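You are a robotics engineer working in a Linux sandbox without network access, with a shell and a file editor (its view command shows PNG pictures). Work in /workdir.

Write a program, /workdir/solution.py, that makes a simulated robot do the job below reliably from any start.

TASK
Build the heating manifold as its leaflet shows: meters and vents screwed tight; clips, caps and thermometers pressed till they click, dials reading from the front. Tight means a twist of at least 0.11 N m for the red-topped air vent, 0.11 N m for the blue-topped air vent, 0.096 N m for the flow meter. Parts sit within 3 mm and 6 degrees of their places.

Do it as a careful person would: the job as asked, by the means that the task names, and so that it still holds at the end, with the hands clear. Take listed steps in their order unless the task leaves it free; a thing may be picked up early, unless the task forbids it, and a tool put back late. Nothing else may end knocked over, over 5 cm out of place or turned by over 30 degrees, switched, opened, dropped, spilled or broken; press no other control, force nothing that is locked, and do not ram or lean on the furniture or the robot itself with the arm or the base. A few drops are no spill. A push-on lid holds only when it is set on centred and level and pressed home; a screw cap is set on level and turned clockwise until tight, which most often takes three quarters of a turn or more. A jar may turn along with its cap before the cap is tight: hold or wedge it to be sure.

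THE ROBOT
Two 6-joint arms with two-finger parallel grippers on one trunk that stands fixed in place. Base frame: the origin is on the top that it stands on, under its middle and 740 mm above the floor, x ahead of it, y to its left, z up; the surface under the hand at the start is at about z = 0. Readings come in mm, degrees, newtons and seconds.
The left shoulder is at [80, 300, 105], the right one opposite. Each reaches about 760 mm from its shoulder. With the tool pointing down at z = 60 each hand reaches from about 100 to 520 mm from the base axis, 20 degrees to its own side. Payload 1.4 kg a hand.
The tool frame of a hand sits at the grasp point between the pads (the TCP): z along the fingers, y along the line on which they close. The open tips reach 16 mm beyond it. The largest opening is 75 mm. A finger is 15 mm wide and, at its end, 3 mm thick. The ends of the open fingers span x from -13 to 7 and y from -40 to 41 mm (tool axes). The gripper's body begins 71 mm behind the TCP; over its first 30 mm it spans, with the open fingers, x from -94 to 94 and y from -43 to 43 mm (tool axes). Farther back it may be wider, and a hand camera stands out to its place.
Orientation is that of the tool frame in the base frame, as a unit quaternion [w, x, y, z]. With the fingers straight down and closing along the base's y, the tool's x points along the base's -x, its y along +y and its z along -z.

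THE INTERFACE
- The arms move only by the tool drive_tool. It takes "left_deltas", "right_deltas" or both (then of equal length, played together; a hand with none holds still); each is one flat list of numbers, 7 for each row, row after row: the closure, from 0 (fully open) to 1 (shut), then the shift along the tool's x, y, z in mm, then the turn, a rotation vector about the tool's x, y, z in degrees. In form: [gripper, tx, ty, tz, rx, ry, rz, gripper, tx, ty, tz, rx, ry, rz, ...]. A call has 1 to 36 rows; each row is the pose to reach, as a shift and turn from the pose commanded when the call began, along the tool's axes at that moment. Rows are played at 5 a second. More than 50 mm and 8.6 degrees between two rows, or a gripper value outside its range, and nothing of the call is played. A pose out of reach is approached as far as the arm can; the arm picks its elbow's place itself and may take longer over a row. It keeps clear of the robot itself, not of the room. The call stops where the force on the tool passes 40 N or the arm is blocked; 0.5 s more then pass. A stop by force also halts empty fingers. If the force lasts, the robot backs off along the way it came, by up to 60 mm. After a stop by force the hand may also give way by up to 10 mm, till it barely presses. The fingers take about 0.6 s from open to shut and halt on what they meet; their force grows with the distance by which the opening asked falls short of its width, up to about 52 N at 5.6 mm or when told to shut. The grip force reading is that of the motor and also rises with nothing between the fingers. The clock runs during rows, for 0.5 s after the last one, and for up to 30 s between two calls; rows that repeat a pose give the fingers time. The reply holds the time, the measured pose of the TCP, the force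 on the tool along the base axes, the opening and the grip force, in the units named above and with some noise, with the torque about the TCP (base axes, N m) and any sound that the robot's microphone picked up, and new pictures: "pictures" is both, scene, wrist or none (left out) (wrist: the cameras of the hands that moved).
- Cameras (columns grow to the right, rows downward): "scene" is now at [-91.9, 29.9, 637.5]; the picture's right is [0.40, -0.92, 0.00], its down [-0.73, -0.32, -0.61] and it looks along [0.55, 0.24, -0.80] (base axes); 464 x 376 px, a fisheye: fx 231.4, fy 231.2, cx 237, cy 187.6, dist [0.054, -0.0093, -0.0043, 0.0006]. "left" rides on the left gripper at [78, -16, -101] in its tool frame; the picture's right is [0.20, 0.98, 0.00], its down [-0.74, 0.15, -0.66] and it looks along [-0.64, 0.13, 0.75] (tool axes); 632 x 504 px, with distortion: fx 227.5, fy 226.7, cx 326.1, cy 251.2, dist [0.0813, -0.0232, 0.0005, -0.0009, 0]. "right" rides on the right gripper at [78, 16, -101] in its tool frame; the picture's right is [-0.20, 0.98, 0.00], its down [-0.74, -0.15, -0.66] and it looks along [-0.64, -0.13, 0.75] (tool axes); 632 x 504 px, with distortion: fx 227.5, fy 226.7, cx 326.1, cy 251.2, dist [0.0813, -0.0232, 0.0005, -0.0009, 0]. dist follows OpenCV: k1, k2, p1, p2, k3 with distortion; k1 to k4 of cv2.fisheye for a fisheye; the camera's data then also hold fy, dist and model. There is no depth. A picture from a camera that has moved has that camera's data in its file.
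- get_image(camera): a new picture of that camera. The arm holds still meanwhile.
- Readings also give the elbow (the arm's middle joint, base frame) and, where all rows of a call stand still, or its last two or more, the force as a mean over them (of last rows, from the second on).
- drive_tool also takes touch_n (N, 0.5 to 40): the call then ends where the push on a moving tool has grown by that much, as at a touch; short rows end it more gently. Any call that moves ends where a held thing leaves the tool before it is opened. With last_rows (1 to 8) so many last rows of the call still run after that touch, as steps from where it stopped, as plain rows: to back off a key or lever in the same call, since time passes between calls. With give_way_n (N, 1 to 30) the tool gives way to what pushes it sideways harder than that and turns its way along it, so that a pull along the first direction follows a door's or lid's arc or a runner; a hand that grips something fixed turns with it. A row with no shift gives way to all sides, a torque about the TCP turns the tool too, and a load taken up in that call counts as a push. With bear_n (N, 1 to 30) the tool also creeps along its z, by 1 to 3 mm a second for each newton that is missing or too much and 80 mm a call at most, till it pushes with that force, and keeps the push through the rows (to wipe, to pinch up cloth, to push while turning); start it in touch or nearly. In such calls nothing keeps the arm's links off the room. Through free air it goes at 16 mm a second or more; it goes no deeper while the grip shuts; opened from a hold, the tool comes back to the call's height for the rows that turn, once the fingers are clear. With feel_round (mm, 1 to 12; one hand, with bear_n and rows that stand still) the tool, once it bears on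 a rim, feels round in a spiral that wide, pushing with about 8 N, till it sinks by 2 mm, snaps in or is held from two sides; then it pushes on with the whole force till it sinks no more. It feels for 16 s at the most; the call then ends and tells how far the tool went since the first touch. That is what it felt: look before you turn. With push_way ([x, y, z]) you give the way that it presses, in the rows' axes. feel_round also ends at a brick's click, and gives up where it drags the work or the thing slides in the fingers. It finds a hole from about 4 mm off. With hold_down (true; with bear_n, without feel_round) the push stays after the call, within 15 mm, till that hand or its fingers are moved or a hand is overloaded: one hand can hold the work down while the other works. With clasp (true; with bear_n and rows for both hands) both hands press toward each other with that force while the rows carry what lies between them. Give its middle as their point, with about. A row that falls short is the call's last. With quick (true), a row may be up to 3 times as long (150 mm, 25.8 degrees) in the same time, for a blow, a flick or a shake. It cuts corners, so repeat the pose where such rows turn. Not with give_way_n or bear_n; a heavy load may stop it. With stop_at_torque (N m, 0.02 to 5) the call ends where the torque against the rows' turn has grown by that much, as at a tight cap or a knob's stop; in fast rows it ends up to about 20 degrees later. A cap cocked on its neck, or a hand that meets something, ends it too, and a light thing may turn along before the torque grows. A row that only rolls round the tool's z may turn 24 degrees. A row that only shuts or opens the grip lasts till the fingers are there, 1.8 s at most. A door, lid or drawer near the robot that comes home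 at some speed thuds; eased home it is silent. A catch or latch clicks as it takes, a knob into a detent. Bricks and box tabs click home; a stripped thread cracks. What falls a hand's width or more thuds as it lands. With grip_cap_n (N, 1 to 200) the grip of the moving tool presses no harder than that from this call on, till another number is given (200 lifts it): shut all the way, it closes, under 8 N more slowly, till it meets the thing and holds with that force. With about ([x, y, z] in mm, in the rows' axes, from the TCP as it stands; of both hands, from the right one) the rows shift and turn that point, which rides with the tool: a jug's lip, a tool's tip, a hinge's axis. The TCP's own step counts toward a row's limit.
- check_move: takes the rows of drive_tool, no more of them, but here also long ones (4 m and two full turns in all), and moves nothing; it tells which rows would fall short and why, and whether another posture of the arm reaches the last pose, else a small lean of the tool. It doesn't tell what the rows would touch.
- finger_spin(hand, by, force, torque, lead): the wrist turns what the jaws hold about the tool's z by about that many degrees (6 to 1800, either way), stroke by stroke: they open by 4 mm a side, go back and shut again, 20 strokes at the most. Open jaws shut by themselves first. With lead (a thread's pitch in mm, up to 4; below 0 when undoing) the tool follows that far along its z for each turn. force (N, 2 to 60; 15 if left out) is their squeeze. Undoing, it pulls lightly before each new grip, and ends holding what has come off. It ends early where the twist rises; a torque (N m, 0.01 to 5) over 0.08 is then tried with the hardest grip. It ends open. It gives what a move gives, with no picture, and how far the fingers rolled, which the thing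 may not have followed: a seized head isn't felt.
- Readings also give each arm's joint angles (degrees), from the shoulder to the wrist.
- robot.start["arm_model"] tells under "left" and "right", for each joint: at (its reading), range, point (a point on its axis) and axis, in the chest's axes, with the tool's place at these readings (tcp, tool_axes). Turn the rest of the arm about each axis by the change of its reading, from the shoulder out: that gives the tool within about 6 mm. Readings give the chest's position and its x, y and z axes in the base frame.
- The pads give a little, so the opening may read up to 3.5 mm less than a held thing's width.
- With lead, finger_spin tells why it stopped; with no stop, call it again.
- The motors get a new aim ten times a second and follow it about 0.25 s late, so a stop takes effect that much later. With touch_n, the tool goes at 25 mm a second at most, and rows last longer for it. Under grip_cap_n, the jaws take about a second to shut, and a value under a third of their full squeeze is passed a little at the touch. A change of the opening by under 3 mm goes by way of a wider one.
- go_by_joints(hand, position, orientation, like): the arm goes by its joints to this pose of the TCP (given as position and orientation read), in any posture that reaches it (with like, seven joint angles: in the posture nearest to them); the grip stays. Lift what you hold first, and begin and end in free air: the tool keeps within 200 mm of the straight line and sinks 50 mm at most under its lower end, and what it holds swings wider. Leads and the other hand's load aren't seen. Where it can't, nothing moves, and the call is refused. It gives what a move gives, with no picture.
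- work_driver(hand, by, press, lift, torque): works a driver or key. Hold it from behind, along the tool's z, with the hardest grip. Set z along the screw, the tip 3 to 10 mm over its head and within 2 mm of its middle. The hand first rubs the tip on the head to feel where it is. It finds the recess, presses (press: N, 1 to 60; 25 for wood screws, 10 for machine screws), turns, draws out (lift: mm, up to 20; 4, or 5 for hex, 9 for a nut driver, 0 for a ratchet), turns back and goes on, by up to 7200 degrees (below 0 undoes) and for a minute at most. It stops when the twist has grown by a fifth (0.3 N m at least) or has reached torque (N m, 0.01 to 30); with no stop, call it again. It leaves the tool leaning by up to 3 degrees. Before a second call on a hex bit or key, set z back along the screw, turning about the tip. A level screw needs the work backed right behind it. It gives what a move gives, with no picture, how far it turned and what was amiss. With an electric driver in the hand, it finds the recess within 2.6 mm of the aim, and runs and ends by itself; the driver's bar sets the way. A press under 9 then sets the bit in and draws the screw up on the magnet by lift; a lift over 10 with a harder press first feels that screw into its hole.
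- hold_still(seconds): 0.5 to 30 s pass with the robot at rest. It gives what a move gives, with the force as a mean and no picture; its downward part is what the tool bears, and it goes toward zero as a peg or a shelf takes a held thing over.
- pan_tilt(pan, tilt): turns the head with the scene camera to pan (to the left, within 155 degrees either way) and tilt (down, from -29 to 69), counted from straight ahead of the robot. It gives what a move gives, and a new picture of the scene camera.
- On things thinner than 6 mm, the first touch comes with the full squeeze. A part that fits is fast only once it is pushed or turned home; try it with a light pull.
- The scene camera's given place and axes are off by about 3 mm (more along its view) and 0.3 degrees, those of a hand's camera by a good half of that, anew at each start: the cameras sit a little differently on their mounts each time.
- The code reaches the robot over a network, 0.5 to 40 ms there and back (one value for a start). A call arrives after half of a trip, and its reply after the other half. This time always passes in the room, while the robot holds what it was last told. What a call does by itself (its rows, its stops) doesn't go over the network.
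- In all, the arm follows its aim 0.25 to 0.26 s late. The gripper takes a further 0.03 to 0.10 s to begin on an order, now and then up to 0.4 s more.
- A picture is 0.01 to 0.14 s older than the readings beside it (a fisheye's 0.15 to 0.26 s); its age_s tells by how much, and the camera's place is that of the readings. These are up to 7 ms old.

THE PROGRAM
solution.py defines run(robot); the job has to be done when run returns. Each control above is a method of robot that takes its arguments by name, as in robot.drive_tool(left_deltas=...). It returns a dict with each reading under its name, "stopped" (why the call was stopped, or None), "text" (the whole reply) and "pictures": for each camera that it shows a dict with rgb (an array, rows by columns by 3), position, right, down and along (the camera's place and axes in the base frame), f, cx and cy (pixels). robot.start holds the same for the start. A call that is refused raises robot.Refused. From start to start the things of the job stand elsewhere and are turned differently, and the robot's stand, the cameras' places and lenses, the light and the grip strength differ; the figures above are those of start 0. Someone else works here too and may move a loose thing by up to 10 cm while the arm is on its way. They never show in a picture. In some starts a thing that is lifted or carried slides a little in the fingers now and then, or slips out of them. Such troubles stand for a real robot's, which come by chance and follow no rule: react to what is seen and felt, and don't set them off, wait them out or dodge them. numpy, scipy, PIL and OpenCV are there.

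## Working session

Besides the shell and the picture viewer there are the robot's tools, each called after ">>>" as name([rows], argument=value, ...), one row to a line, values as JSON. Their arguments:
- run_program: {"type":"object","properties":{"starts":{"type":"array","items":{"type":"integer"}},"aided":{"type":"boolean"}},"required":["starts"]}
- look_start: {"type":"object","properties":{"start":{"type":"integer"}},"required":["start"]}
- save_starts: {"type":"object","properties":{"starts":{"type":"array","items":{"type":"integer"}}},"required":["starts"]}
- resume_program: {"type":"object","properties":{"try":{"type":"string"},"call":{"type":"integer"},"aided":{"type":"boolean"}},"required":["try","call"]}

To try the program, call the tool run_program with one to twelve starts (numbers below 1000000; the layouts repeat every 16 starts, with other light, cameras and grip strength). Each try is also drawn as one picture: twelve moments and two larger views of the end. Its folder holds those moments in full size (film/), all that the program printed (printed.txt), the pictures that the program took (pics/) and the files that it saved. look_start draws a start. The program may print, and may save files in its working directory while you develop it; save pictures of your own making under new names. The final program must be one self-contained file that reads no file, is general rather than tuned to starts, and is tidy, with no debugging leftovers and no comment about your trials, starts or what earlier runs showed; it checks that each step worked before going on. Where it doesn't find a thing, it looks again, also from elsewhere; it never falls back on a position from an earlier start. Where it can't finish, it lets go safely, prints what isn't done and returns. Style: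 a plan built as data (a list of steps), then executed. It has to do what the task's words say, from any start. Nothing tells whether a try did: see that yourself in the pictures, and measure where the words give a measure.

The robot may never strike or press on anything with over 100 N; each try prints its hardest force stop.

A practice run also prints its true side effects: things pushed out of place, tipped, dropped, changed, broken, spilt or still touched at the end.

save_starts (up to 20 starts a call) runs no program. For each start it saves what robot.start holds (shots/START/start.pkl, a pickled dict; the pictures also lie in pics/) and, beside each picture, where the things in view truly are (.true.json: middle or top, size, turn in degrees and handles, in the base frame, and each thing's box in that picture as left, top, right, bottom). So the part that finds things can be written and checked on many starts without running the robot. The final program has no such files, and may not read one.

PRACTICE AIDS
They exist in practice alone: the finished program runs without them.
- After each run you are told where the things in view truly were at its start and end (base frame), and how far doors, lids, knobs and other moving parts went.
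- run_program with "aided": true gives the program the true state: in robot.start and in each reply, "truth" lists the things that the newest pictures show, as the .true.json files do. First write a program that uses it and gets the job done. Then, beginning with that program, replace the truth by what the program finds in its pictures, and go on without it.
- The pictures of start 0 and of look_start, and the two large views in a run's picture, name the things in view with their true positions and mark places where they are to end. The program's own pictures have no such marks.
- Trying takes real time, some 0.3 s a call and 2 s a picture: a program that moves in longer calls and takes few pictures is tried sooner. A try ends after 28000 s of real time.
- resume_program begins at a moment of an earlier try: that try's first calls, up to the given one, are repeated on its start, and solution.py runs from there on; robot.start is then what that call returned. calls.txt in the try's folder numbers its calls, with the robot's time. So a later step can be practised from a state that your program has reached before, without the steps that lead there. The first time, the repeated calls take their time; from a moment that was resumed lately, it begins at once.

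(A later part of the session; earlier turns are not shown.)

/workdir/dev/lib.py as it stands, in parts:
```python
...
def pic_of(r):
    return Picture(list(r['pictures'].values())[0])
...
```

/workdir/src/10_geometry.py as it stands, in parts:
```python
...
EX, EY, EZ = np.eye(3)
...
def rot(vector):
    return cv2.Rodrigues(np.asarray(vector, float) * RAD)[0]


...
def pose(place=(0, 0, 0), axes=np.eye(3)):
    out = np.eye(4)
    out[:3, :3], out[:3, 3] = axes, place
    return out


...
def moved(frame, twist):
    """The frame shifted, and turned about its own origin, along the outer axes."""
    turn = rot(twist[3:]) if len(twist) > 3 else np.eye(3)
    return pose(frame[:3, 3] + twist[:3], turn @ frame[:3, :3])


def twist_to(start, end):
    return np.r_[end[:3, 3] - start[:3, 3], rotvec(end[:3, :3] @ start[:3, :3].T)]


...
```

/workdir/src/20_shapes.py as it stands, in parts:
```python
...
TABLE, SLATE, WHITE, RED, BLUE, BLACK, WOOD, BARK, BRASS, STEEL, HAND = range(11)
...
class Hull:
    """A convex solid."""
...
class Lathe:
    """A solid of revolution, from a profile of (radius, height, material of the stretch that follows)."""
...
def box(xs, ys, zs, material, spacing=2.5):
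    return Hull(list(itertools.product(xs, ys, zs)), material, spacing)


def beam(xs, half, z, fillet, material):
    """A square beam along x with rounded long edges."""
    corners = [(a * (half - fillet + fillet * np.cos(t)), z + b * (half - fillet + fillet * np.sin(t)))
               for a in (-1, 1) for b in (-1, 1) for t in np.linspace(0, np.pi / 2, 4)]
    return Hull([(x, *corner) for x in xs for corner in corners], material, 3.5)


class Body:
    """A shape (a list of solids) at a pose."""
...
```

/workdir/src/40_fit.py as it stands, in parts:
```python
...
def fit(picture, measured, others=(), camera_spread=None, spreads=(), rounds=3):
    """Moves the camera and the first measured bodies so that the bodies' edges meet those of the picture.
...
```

View /workdir/tmp/a.png

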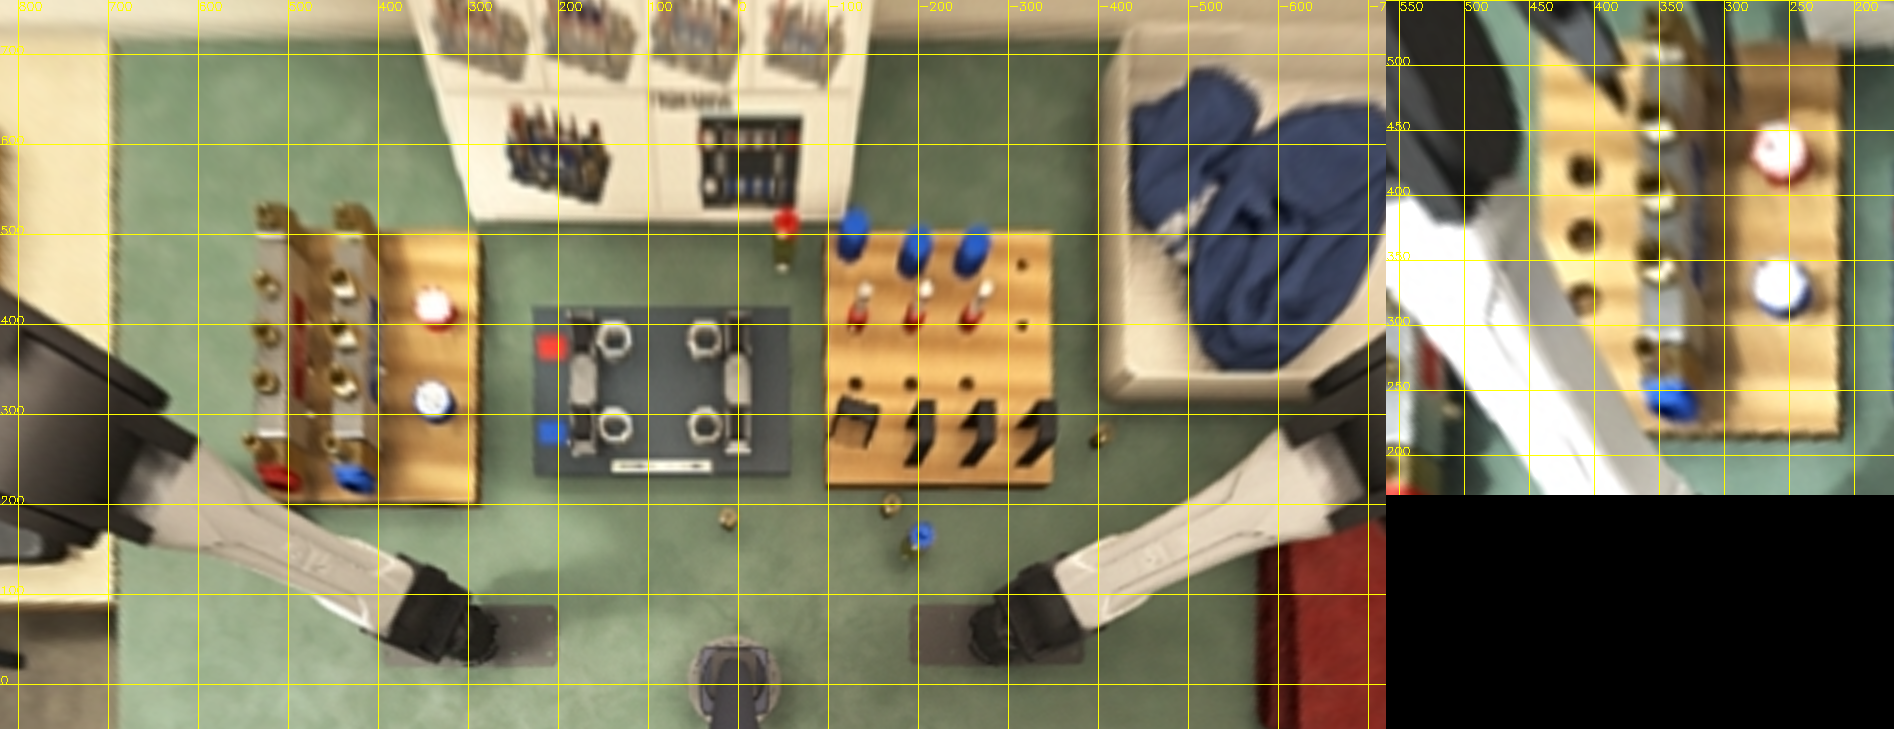

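```bash
cd /workdir && cat > dev/world1.py <<'E'
from ba import *
from plate1 import plate_shape
GP,_=pickle.load(open('/workdir/tmp/plate1.pkl','rb'))
GP.update(ri=15,rb=13.5,rc=2,tz=29,ty=10.5)
G=dict(GP,PX=335,PY=81,PA=0,
 R0=222,R1=503,R2=-104,R3=-356,Rz=17,Rh=8,Rv=6.5,LX=352,LY=398,LA=-1,Lx=150,Ly=115,
 # bar: origin under the middle port
 BX=362,bh=15,bzc=37,bl0=-100,bl1=100,eh=17,e0=-102,e1=-134,f0=102,f1=130,c1=-139,cr=16,c2=-153,ci=9,wx=-117,wr=8,wi=5,wz=74,vx=116,vr=9,vi=5,vz=61,pr=10,pi=6.5,ppz=60,sr=12.5,sz=56,tr=10.5,ti=7.5,ttz=66,gr=11,g1=140,lbx=50,lbz=7,
 cw=9,cl=22.5,cin=17.5,cz=50,ctop=45,cch=4,
 capr=15.5,capz=26,capt=13,
 m1=12,m2=22,mr=10.5,mt=6.5,mtz=55,mh=10,
 v0=5,v1=8,v2=14,v3=20,vR=14,v4=49,v5=11.5,v6=53,v7=4,vh=8,
 i0=7,i1=12,i2=14.5,ir=10,ih=9.3,i3=22,i4=3.5,i5=24,
 dr=20,d0=23,di=18)
def lump(g,colour):
    zc=g['bzc'];top=zc+g['bh'];et=zc+g['eh']
    s=[beam((g['bl0'],g['bl1']),g['bh'],zc,3,STEEL),beam((g['e1'],g['e0']),g['eh'],zc,2.5,BRASS),beam((g['f0'],g['f1']),g['eh'],zc,2.5,BRASS),beam((g['c1'],g['e1']),g['eh'],zc,2.5,colour),
       Lathe([(g['cr'],-g['c1'],colour),(g['cr'],-g['c2'],colour),(g['ci'],-g['c2'],colour),(g['ci'],-g['c1'],colour)],(0,0,zc),-EX),
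       Lathe([(g['gr'],g['f1'],BRASS),(g['gr'],g['g1'],BRASS),(0,g['g1'],BRASS)],(0,0,zc),EX),
       Lathe([(g['wr'],et,BRASS),(g['wr'],g['wz'],BRASS),(g['wi'],g['wz'],BRASS),(g['wi'],et,BRASS)],(g['wx'],0,0)),
       Lathe([(g['vr'],et,BRASS),(g['vr'],g['vz'],BRASS),(g['vi'],g['vz'],BRASS),(g['vi'],et,BRASS)],(g['vx'],0,0)),
       box((-g['lbx'],g['lbx']),(-g['bh']-.2,-g['bh']+1),(zc-g['lbz'],zc+g['lbz']),colour)]
    for x in (-50,0,50):
        if colour==RED: s.append(Lathe([(g['pr'],top,BRASS),(g['pr'],g['ppz'],BRASS),(g['pi'],g['ppz'],BRASS),(g['pi'],top+.1,BRASS),(0,top+.1,BRASS)],(x,0,0)))
        else: s.append(Lathe([(g['sr'],top,BRASS),(g['sr'],g['sz'],BRASS),(g['tr'],g['sz'],BRASS),(g['tr'],g['ttz'],BRASS),(g['ti'],g['ttz'],BRASS),(g['ti'],top+.1,BRASS),(0,top+.1,BRASS)],(x,0,0)))
    return s
def clip(g):
    w,l,i,z,t,c=[g[k] for k in ('cw','cl','cin','cz','ctop','cch')]
    s=[Hull([(x,a*y,h) for x in (-w,w) for a in (-1,1) for y,h in ((l,t),(l-c,z))],BLACK)]
    s+=[box((-w,w),(a*i,a*l),(0,t),BLACK) for a in (-1,1)]
    return s
def hole(x,y,r,z): return Lathe([(r,z+.05,BARK),(0,z+.05,BARK)],(x,y,0))
def tray(xs,ys,z): return [box(xs,ys,(z-.1,z),WOOD,6.1),box(xs,ys,(0,z-.1),BARK,6.1)]
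S=dict(
 clip=clip,
 cap=lambda g:[Lathe([(g['capr'],0,BLUE),(g['capr'],g['capz'],BLUE),(g['capt'],30,BLUE),(0,30,BLUE)])],
 meter=lambda g:[Lathe([(6,0,BRASS),(6,8,BRASS),(g['mh'],8,BRASS),(g['mh'],g['m1'],RED),(g['mr'],g['m1'],RED),(g['mr'],g['m2'],RED),(g['mt'],g['m2'],WHITE),(g['mt'],g['mtz'],WHITE),(g['mt']-1.5,57,WHITE),(0,57,WHITE)])],
 insert=lambda g:[Lathe([(g['i0'],0,BRASS),(g['i0'],g['i1'],BRASS),(g['ir'],g['i1'],BRASS),(g['ir'],g['i2'],BRASS),(g['ih'],g['i2'],BRASS),(g['ih'],g['i3'],BRASS),(g['i4'],g['i3'],STEEL),(g['i4'],g['i5'],STEEL),(1.5,g['i5'],STEEL),(1.5,29,STEEL),(0,29,STEEL)])])
for nm,c in (('r',RED),('b',BLUE)):
    S['vent'+nm]=lambda g,c=c:[Lathe([(g['v0'],0,BRASS),(g['v0'],g['v1'],BRASS),(g['vh'],g['v1'],BRASS),(g['vh'],g['v2'],BRASS),(g['vR'],g['v3'],BRASS),(g['vR'],g['v4'],BRASS),(g['v5'],g['v4']+1,c),(g['v5'],g['v6'],c),(g['v7'],g['v6'],c),(g['v7'],59,c),(0,59,c)])]
    S['dial'+nm]=lambda g,c=c:[Lathe([(4.5,0,BRASS),(4.5,g['d0'],c),(g['dr'],g['d0'],c),(g['dr'],33,c),(g['di'],33,WHITE),(0,33,WHITE)])]
parts=[('clip',276,-129,17,164)]+[('clip',265,y,17,-90) for y in (-199,-261,-323)]+[('meter',400,y,9,0) for y in (-137,-199,-261)]+[('cap',485,-131,17,0),('cap',467,-199,17,0),('cap',467,-261,17,0),('ventr',483,-58,0,0),('ventb',153,-199,0,0),('insert',200,-175,0,0),('insert',279,-414,0,0),('insert',186,5,0,0),('dialr',405,321,5,0),('dialb',305,323,5,0)]
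for i,p in enumerate(parts):
    if p[0] in('dialr','dialb','cap'): G['x%d'%i]=p[1];G['y%d'%i]=p[2]
_c={}
def cached(name,fn,g):
    class Spy(dict):
        def __getitem__(s,k): used.add(k);return dict.__getitem__(s,k)
    keys=_c.get(name)
    if keys is not None:
        key=(name,)+tuple(g[k] for k in keys)
        if key in _c: return _c[key]
    used=set();out=fn(Spy(g));keys=_c[name]=sorted(used);_c[(name,)+tuple(g[k] for k in keys)]=out
    return out
def at(x,y,z,a): return pose((x,y,z),rot(EZ*a))
def build(g):
    B=[Body(cached('plate',plate_shape,g),at(g['PX'],g['PY'],0,g['PA']))]
    B.append(Body(cached('rt',lambda g:tray((g['R0'],g['R1']),(g['R2'],g['R3']),g['Rz'])+[hole(335,y,g['Rh'],g['Rz']) for y in (-137,-199,-261)]+[hole(x,-323,g['Rv'],g['Rz']) for x in (400,467)],g),np.eye(4)))
    LT=at(g['LX'],g['LY'],0,g['LA'])
    B.append(Body(cached('lt',lambda g:tray((-g['Lx'],g['Lx']),(-g['Ly'],g['Ly']),g['Rz']),g),LT))
    B.append(Body(cached('br',lambda g:lump(g,RED),g),at(g['BX'],g.get('BY',399),5,g.get('BA',-1))@pose((0,80,0))))
    B.append(Body(cached('bb',lambda g:lump(g,BLUE),g),at(g['BX'],g.get('BY',399),5,g.get('BA',-1))))
    for i,p in enumerate(parts): B.append(Body(cached(p[0],S[p[0]],g),at(g.get('x%d'%i,p[1]),g.get('y%d'%i,p[2]),p[3],p[4])))
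    return B
G.update(BY=399,BA=-1)
def views():
    out={}
    for run,idx in (('004',range(4,32)),('005',range(3,81)),('006',range(18,34))):
        L=pickle.load(open('/workdir/runs/%s_start4/log.pkl'%run,'rb'))
        for i in idx:
            if L[i]['pictures']: out[run,i]=(pic_of(L[i]),L[i])
    return out
if __name__=='__main__':
    V=views();B=build(G);P={}
    for k,(p,r) in V.items():
        best=None
        for guess in ([0,0,0,0,0,0],[-3,0,-4,0,-3,-2.6] if r['hand']=='left' else [0,0,0,0,2,0]):
            p.pose=moved(p.given,np.array(guess,float))
            fit(p,B[:3],B[3:],camera_spread=np.diag([5,5,5,2,2,2]));res=fit(p,B,camera_spread=np.diag([3,3,3,1,1,1]))
            s=res[2]@res[3]/res[3].sum()
            if best is None or s>best[0]: best=s,p.pose
        P[k]=best
        print(k,r['hand'],twist_to(p.given,best[1]).round(1),round(best[0],2))
    pickle.dump(P,open('tmp/world_p0.pkl','wb'))
E
export OMP_NUM_THREADS=1 OPENBLAS_NUM_THREADS=1; time python3 dev/world1.py | awk 'NR%3==0'
```

```text
('004', 6) left [-5.2  3.3 -2.9  3.  -2.2 -3.3] 0.4
('004', 9) left [11.3 -0.1  7.2  1.7 -0.  -3.3] 0.3
('004', 12) left [-1.9  2.9 -1.6  2.7  0.7 -3.5] 0.32
('004', 15) left [-9.8 -1.4 -6.7  3.3 -1.  -3. ] 0.35
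('004', 18) left [-5.   2.1 -1.9  3.  -2.4 -2.9] 0.43
('004', 21) left [-6.6  2.1 -5.6  0.5 -3.4 -2.6] 0.63
('004', 24) left [-8.   0.8 -7.   0.8 -3.9 -3. ] 0.53
('004', 27) left [ 0.4 -5.5 -1.2 -0.6 -3.6 -2.6] 0.42
('004', 30) left [ -1.5 -10.3   2.6  -1.1  -3.2  -2.8] 0.49
('005', 4) right [ 2.   1.7  2.9  1.9  0.7 -2.7] 0.53
('005', 7) right [-5.9 -4.6 -3.5  1.7  1.3 -2.6] 0.38
('005', 10) right [ 3.4  1.5  3.9  1.8  1.  -2.6] 0.56
('005', 13) right [ 5.7 -0.2  5.7  2.3  1.8 -2.3] 0.57
('005', 16) right [-2.4 -5.6 -9.5  2.1  2.2 -1.6] 0.3
('005', 19) right [-4.4 -0.9 -1.3  1.   1.6 -2.6] 0.37
('005', 22) right [-1.6 -1.4 -3.2  0.3  1.7 -2.6] 0.37
('005', 25) right [-1.8 -8.6 -8.1  0.   1.9 -2.5] 0.47
('005', 28) right [ 4.  -6.   2.5  1.   1.9 -1.2] 0.52
('005', 31) right [ 5.9 -3.8  2.3  0.6  2.  -1.8] 0.56
('005', 34) right [ 4.1 -7.4 -1.4  0.8  2.5 -0.6] 0.52
('005', 37) right [-2.5 -2.  -5.9  0.9  2.  -2.4] 0.41
('005', 40) right [ 1.8 -4.5 -4.4  0.6  2.6 -0.4] 0.49
('005', 43) right [  2.3  -7.6 -12.    1.1   2.6  -0.5] 0.44
('005', 46) right [ 7.7 -2.4 -1.2 -0.1  2.4 -1.6] 0.48
('005', 49) right [ 4.2  0.8  3.5  1.1  2.  -1.7] 0.62
('005', 52) right [  3.4  -5.4 -11.6   0.6   3.   -1. ] 0.47
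('005', 56) left [-3.2 -1.1 -4.9  0.5 -3.1 -3. ] 0.43
('005', 59) left [-6.9  0.4 -4.7  0.8 -3.6 -2.1] 0.63
('005', 62) left [-1.2 -4.2  2.2  0.7 -4.  -2.3] 0.5
('005', 65) left [-9.9 -0.5 -4.9  1.9 -3.7 -1.8] 0.54
('005', 68) left [-10.    3.5  -7.    0.6  -3.9  -2.9] 0.5
('005', 71) left [-3.9  1.9 -3.2  1.4 -3.4 -1.8] 0.6
('005', 74) left [-5.6 -3.4 -1.2  2.7 -1.3 -1.8] 0.49
('005', 77) left [-1.  -8.8  3.9 -1.1 -3.5 -2.5] 0.6
('005', 80) left [-0.9  0.2 -4.6  0.5 -3.2 -2.9] 0.48
('006', 20) right [ 0.3 -8.   3.   1.9  3.1  0.9] 0.49
('006', 23) right [-4.2 -4.1 -1.   1.2  1.8  0.9] 0.54
('006', 27) left [-3.7 -3.6  0.1  2.5 -0.8 -1.1] 0.33
('006', 30) left [-0.5 -0.3  0.6  0.3 -4.6  0.2] 0.58
('006', 33) left [-4.2 -4.3  2.1  1.3 -3.5 -0. ] 0.7
real	2m4.866s
user	2m0.119s
sys	0m5.303s
```

```bash
cd /workdir && ls -la . src dev tmp runs && wc -l src/*.py dev/*.py
```

```text
.:
total 68
drwxr-xr-x  9 agent agent  4096 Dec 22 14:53 .
drwxr-xr-x 22 root  root   4096 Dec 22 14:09 ..
drwxr-xr-x  2 agent agent  4096 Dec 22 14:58 dev
drwxr-xr-x  2 agent agent  4096 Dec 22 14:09 pics
drwxr-xr-x  7 agent agent  4096 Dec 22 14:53 runs
drwxr-xr-x 18 agent agent  4096 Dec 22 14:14 shots
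-rw-r--r--  1 agent agent 27396 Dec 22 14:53 solution.py
drwxr-xr-x  2 agent agent  4096 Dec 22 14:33 src
drwxr-xr-x  3 agent agent  4096 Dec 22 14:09 start0
drwxr-xr-x  2 agent agent  4096 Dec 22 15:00 tmp

dev:
total 88
drwxr-xr-x 2 agent agent 4096 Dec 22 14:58 .
drwxr-xr-x 9 agent agent 4096 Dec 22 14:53 ..
-rw-r--r-- 1 agent agent  687 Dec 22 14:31 an1.py
-rw-r--r-- 1 agent agent 1807 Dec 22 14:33 armx.py
-rw-r--r-- 1 agent agent 2533 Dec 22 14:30 ba.py
-rw-r--r-- 1 agent agent 1571 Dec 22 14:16 ex1.py
-rw-r--r-- 1 agent agent 1867 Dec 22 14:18 ex2.py
-rw-r--r-- 1 agent agent 1582 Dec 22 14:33 ex3.py
-rw-r--r-- 1 agent agent 1429 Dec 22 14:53 ex4.py
-rw-r--r-- 1 agent agent 3136 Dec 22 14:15 geo.py
-rw-r--r-- 1 agent agent 1473 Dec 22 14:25 lib.py
-rw-r--r-- 1 agent agent  585 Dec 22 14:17 mo.py
-rw-r--r-- 1 agent agent  940 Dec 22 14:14 mont.py
-rw-r--r-- 1 agent agent 1063 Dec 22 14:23 ortho.py
-rw-r--r-- 1 agent agent 1461 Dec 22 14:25 plate0.py
-rw-r--r-- 1 agent agent 2010 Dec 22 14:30 plate1.py
-rw-r--r-- 1 agent agent 1331 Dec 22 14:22 sh.py
-rw-r--r-- 1 agent agent  640 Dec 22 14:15 t1.py
-rw-r--r-- 1 agent agent  710 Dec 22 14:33 t2.py
-rw-r--r-- 1 agent agent  369 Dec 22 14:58 t3.py
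-rw-r--r-- 1 agent agent 6014 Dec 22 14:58 world1.py

runs:
total 28
drwxr-xr-x 7 agent agent 4096 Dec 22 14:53 .
drwxr-xr-x 9 agent agent 4096 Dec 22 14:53 ..
drwxr-xr-x 3 agent agent 4096 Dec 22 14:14 002_start1
drwxr-xr-x 4 agent agent 4096 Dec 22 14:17 003_start4
drwxr-xr-x 4 agent agent 4096 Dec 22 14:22 004_start4
drwxr-xr-x 4 agent agent 4096 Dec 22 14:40 005_start4
drwxr-xr-x 4 agent agent 4096 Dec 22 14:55 006_start4

src:
total 40
drwxr-xr-x 2 agent agent 4096 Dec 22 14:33 .
drwxr-xr-x 9 agent agent 4096 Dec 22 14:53 ..
-rw-r--r-- 1 agent agent 4173 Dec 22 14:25 10_geometry.py
-rw-r--r-- 1 agent agent 7055 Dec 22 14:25 20_shapes.py
-rw-r--r-- 1 agent agent 7987 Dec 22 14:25 40_fit.py
-rw-r--r-- 1 agent agent 4945 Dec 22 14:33 50_kinematics.py

tmp:
total 16084
drwxr-xr-x 2 agent agent    4096 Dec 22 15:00 .
drwxr-xr-x 9 agent agent    4096 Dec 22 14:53 ..
-rw-r--r-- 1 agent agent 1508240 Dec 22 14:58 a.png
-rw-r--r-- 1 agent agent 1273711 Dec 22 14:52 b.png
-rw-r--r-- 1 agent agent    3754 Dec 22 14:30 plate1.pkl
-rw-r--r-- 1 agent agent 3410752 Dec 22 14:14 sc0.png
-rw-r--r-- 1 agent agent 3467071 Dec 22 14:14 sc1.png
-rw-r--r-- 1 agent agent 3446966 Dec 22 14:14 sc2.png
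-rw-r--r-- 1 agent agent 3315522 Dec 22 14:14 sc3.png
-rw-r--r-- 1 agent agent   22855 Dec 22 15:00 world_p0.pkl
  125 src/10_geometry.py
  143 src/20_shapes.py
  138 src/40_fit.py
   94 src/50_kinematics.py
   12 dev/an1.py
   34 dev/armx.py
   41 dev/ba.py
   30 dev/ex1.py
   19 dev/ex2.py
   21 dev/ex3.py
   23 dev/ex4.py
   71 dev/geo.py
   25 dev/lib.py
   11 dev/mo.py
   16 dev/mont.py
   17 dev/ortho.py
   25 dev/plate0.py
   29 dev/plate1.py
   19 dev/sh.py
   19 dev/t1.py
   16 dev/t2.py
    7 dev/t3.py
   84 dev/world1.py
 1019 total
```

```bash
cd /workdir && cat src/10_geometry.py src/20_shapes.py
```

```text
import itertools

import cv2
import numpy as np
from scipy.spatial import ConvexHull
from scipy.spatial.transform import Rotation

# ---------------------------------------------------------------------------
# Geometry: lengths in mm, angles in degrees, poses as 4 x 4 matrices
# ---------------------------------------------------------------------------

RAD = np.pi / 180
EX, EY, EZ = np.eye(3)
DOWN = np.diag([-1.0, 1.0, -1.0])


def rot(vector):
    return cv2.Rodrigues(np.asarray(vector, float) * RAD)[0]


def rotvec(matrix):
    return Rotation.from_matrix(matrix).as_rotvec() / RAD


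def pose(place=(0, 0, 0), axes=np.eye(3)):
    out = np.eye(4)
    out[:3, :3], out[:3, 3] = axes, place
    return out


def inv(frame):
    return pose(-frame[:3, :3].T @ frame[:3, 3], frame[:3, :3].T)


def apply(frame, points):
    return np.asarray(points, float) @ frame[:3, :3].T + frame[:3, 3]


def moved(frame, twist):
    """The frame shifted, and turned about its own origin, along the outer axes."""
    turn = rot(twist[3:]) if len(twist) > 3 else np.eye(3)
    return pose(frame[:3, 3] + twist[:3], turn @ frame[:3, :3])


def twist_to(start, end):
    return np.r_[end[:3, 3] - start[:3, 3], rotvec(end[:3, :3] @ start[:3, :3].T)]


def norm(vector):
    return np.linalg.norm(vector, axis=-1)


def unit(vector):
    return vector / np.maximum(norm(vector), 1e-9)[..., None]


def heading(vector):
    return np.arctan2(vector[1], vector[0]) / RAD


def wrap(angle, period=360):
    return (angle + period / 2) % period - period / 2


def angle_between(a, b):
    return np.arctan2(norm(np.cross(a, b)), a @ b) / RAD


def swing(a, b):
    """The smallest rotation that takes direction a to direction b."""
    return rot(unit(np.cross(a, b) + 1e-8 * EX) * angle_between(a, b))


class Picture:
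    """A camera picture with its lens model."""

    def __init__(self, data):
        self.rgb = data["rgb"]
        self.size = np.array(self.rgb.shape[1::-1])
        self.focal = np.array([data["f"], data["fy"]])
        self.centre = np.array([data["cx"], data["cy"]])
        self.dist = np.array(data["dist"], float)
        self.fisheye = data["model"] == "fisheye"
        axes = np.array([data["right"], data["down"], data["along"]]).T
        self.given = pose(data["position"], Rotation.from_matrix(axes).as_matrix())
        self.pose = self.given
        self.smooth = cv2.GaussianBlur(self.rgb.astype(np.float32), (0, 0), 0.6)

    def project(self, points):
        local = (np.asarray(points, float) - self.pose[:3, 3]) @ self.pose[:3, :3]
        d = self.dist
        if self.fisheye:
            r = norm(local[..., :2]) + 1e-9
            t = np.arctan2(r, local[..., 2])
            flat = local[..., :2] * (t * np.polyval([*d[::-1], 1], t * t) / r)[..., None]
        else:
            flat = local[..., :2] / np.maximum(local[..., 2:], 1e-3)
            r2 = (flat ** 2).sum(-1, keepdims=True)
            skew = d[[3, 2]]
            radial = np.polyval([d[4], d[1], d[0], 1], np.minimum(r2, 3.2))
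            flat = flat * (radial + 2 * (flat @ skew)[..., None]) + r2 * skew
        return flat * self.focal + self.centre

    def rays(self, pixels):
        pixels = np.asarray(pixels, float).reshape(-1, 1, 2)
        lens = np.eye(3)
        lens[[0, 1], [0, 1]], lens[:2, 2] = self.focal, self.centre
        if self.fisheye:
            flat = cv2.fisheye.undistortPoints(pixels, lens, self.dist)
        else:
            flat = cv2.undistortPointsIter(pixels, lens, self.dist, None, None, (1, 12, 0))
        flat = flat.reshape(-1, 2)
        return unit(np.c_[flat, np.ones(len(flat))]) @ self.pose[:3, :3].T

    def on_level(self, pixels, z):
        rays = self.rays(pixels)
        return self.pose[:3, 3] + rays * ((z - self.pose[2, 3]) / rays[:, 2:])

    def inside(self, pixels, margin=3):
        return ((pixels > margin) & (pixels < self.size - 1 - margin)).all(-1)

    def colours(self, pixels):
        grid = pixels.astype(np.float32).reshape(len(pixels), -1, 2)
        out = cv2.remap(self.smooth, grid, None, cv2.INTER_LINEAR, borderMode=cv2.BORDER_REPLICATE)
        return out.reshape(pixels.shape[:-1] + (3,))


# ---------------------------------------------------------------------------
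# Shapes: convex solids and solids of revolution, their edges, and ray casting
# ---------------------------------------------------------------------------

TABLE, SLATE, WHITE, RED, BLUE, BLACK, WOOD, BARK, BRASS, STEEL, HAND = range(11)
COLOURS = np.array([[105, 130, 105], [75, 80, 85], [225, 225, 220], [200, 40, 35], [35, 80, 190],
                    [35, 35, 35], [215, 165, 105], [85, 60, 30], [140, 115, 55], [160, 160, 160],
                    [35, 35, 35]], float)


class Hull:
    """A convex solid."""

    def __init__(self, points, material, spacing=2.5):
        points = np.asarray(points, float)
        hull = ConvexHull(points)
        self.planes = hull.equations[np.unique(hull.equations.round(4), axis=0, return_index=True)[1]]
        self.material = material
        self.centre = (points.min(0) + points.max(0)) / 2
        self.radius = norm(points - self.centre).max()
        edges = {}
        for i, others in enumerate(hull.neighbors):
            for j in others[others > i]:
                if hull.equations[i, :3] @ hull.equations[j, :3] < 0.9995:
                    edges[tuple(np.intersect1d(hull.simplices[i], hull.simplices[j]))] = i, j
        rows = [np.zeros((0, 12))]
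        for (a, b), (i, j) in sorted(edges.items()):
            along = points[b] - points[a]
            count = int(norm(along) / spacing - 0.0137)
            for k in range(count):
                rows.append(np.r_[points[a] + along * (k + 1) / (count + 1), unit(along) * spacing,
                                  hull.equations[i, :3], hull.equations[j, :3]][None])
        self.samples = np.vstack(rows)

    def edges(self, eye):
        """Points and steps along the edges, and which of them may show from the eye."""
        points, steps, first, second = np.split(self.samples, 4, axis=1)
        front = [((eye - points) * normal).sum(1) > 0 for normal in (first, second)]
        sharp = (first * second).sum(1) < 0.6
        return points, steps, (front[0] != front[1]) | (front[0] & sharp)

    def cast(self, eye, rays):
        slope = rays @ self.planes[:, :3].T
        depth = -(self.planes[:, :3] @ eye + self.planes[:, 3]) / np.where(slope == 0, 1e-12, slope)
        enter = np.where(slope < 0, depth, -np.inf).max(1)
        leave = np.where(slope >= 0, depth, np.inf).min(1)
        return np.where((enter < leave) & (enter > 0), enter, np.inf), self.material


class Lathe:
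    """A solid of revolution, from a profile of (radius, height, material of the stretch that follows)."""

    def __init__(self, profile, place=(0, 0, 0), axis=EZ):
        self.r, self.h, material = np.array(profile, float).T
        self.material = material[:-1].astype(int)
        self.frame = pose(place, swing(EZ, np.asarray(axis, float)))
        self.centre = apply(self.frame, EZ * (self.h.min() + self.h.max()) / 2)
        self.radius = np.hypot(self.r.max(), np.ptp(self.h) / 2)
        rims = []
        for r, h in zip(self.r, self.h):
            count = 4 * int(np.sqrt(r) * 2.13)
            for a in np.arange(count) * 2 * np.pi / max(count, 1):
                c, s = r * np.cos(a), r * np.sin(a)
                rims.append([c, s, h, -s * 2 * np.pi / count, c * 2 * np.pi / count, 0])
        self.rims = np.array(rims)
        flanks = []
        for i, rise in enumerate(np.diff(self.h)):
            count = int(rise / 1.83)
            for k in range(count):
                t, slope = (k + 0.5) / count, (self.r[i + 1] - self.r[i]) / rise
                flanks += [[self.r[i] + slope * rise * t, self.h[i] + rise * t, slope, rise / count, side]
                           for side in (-1, 1)]
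        self.flanks = np.array(flanks).reshape(-1, 5)

    def edges(self, eye):
        eye = apply(inv(self.frame), eye)
        r, h, slope, step, side = self.flanks.T
        cosine = (r + slope * (eye[2] - h)) / max(norm(eye[:2]), 1e-6)
        a = np.arctan2(eye[1], eye[0]) + side * np.arccos(np.clip(cosine, -1, 1))
        c, s = np.cos(a), np.sin(a)
        points = np.vstack([self.rims[:, :3], np.c_[r * c, r * s, h]])
        steps = np.vstack([self.rims[:, 3:], np.c_[slope * c, slope * s, np.ones(len(r))] * step[:, None]])
        shown = np.r_[np.ones(len(self.rims), bool), abs(cosine) < 1]
        return apply(self.frame, points), steps @ self.frame[:3, :3].T, shown

    def cast(self, eye, rays):
        eye, rays = apply(inv(self.frame), eye), rays @ self.frame[:3, :3]
        rise = np.diff(self.h)
        rise = np.where(abs(rise) < 0.01, 0.01, rise)
        slope = np.diff(self.r) / rise
        r0, dr = self.r[:-1] + slope * (eye[2] - self.h[:-1]), slope * rays[:, 2:]
        a = (rays[:, :2] ** 2).sum(1)[:, None] - dr ** 2
        b = (rays[:, :2] @ eye[:2])[:, None] - r0 * dr
        square = b * b - a * (eye[:2] @ eye[:2] - r0 ** 2)
        best = np.full(a.shape, np.inf)
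        for sign in (-1, 1):
            depth = (sign * np.sqrt(abs(square)) - b) / np.where(a == 0, 1e-12, a)
            t = (eye[2] + depth * rays[:, 2:] - self.h[:-1]) / rise
            best = np.where((square >= 0) & (t >= 0) & (t <= 1) & (depth > 0), np.minimum(best, depth), best)
        return best.min(1), self.material[best.argmin(1)]


def box(xs, ys, zs, material, spacing=2.5):
    return Hull(list(itertools.product(xs, ys, zs)), material, spacing)


def beam(xs, half, z, fillet, material):
    """A square beam along x with rounded long edges."""
    corners = [(a * (half - fillet + fillet * np.cos(t)), z + b * (half - fillet + fillet * np.sin(t)))
               for a in (-1, 1) for b in (-1, 1) for t in np.linspace(0, np.pi / 2, 4)]
    return Hull([(x, *corner) for x in xs for corner in corners], material, 3.5)


class Body:
    """A shape (a list of solids) at a pose."""

    def __init__(self, shape, frame, held=False):
        self.shape, self.pose, self.held = shape, frame, held

    def edges(self, eye):
        eye = apply(inv(self.pose), eye)
        points, steps, shown = map(np.concatenate, zip(*[solid.edges(eye) for solid in self.shape]))
        return apply(self.pose, points), steps @ self.pose[:3, :3].T, shown


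def cast(bodies, eye, rays):
    """Depth, material and index of the body that each ray meets first; the table is the background."""
    depth = np.full(len(rays), np.inf)
    material, index = np.full(len(rays), TABLE), np.full(len(rays), -1)
    for i, body in enumerate(bodies):
        origin, local = apply(inv(body.pose), eye), rays @ body.pose[:3, :3]
        for solid in body.shape:
            way = solid.centre - origin
            near = np.flatnonzero(way @ way - (local @ way) ** 2 < solid.radius ** 2 + 1)
            if len(near):
                found, stuff = solid.cast(origin, local[near])
                closer = found < depth[near]
                near = near[closer]
                depth[near], index[near] = found[closer], i
                material[near] = np.broadcast_to(stuff, closer.shape)[closer]
    return depth, material, index
```

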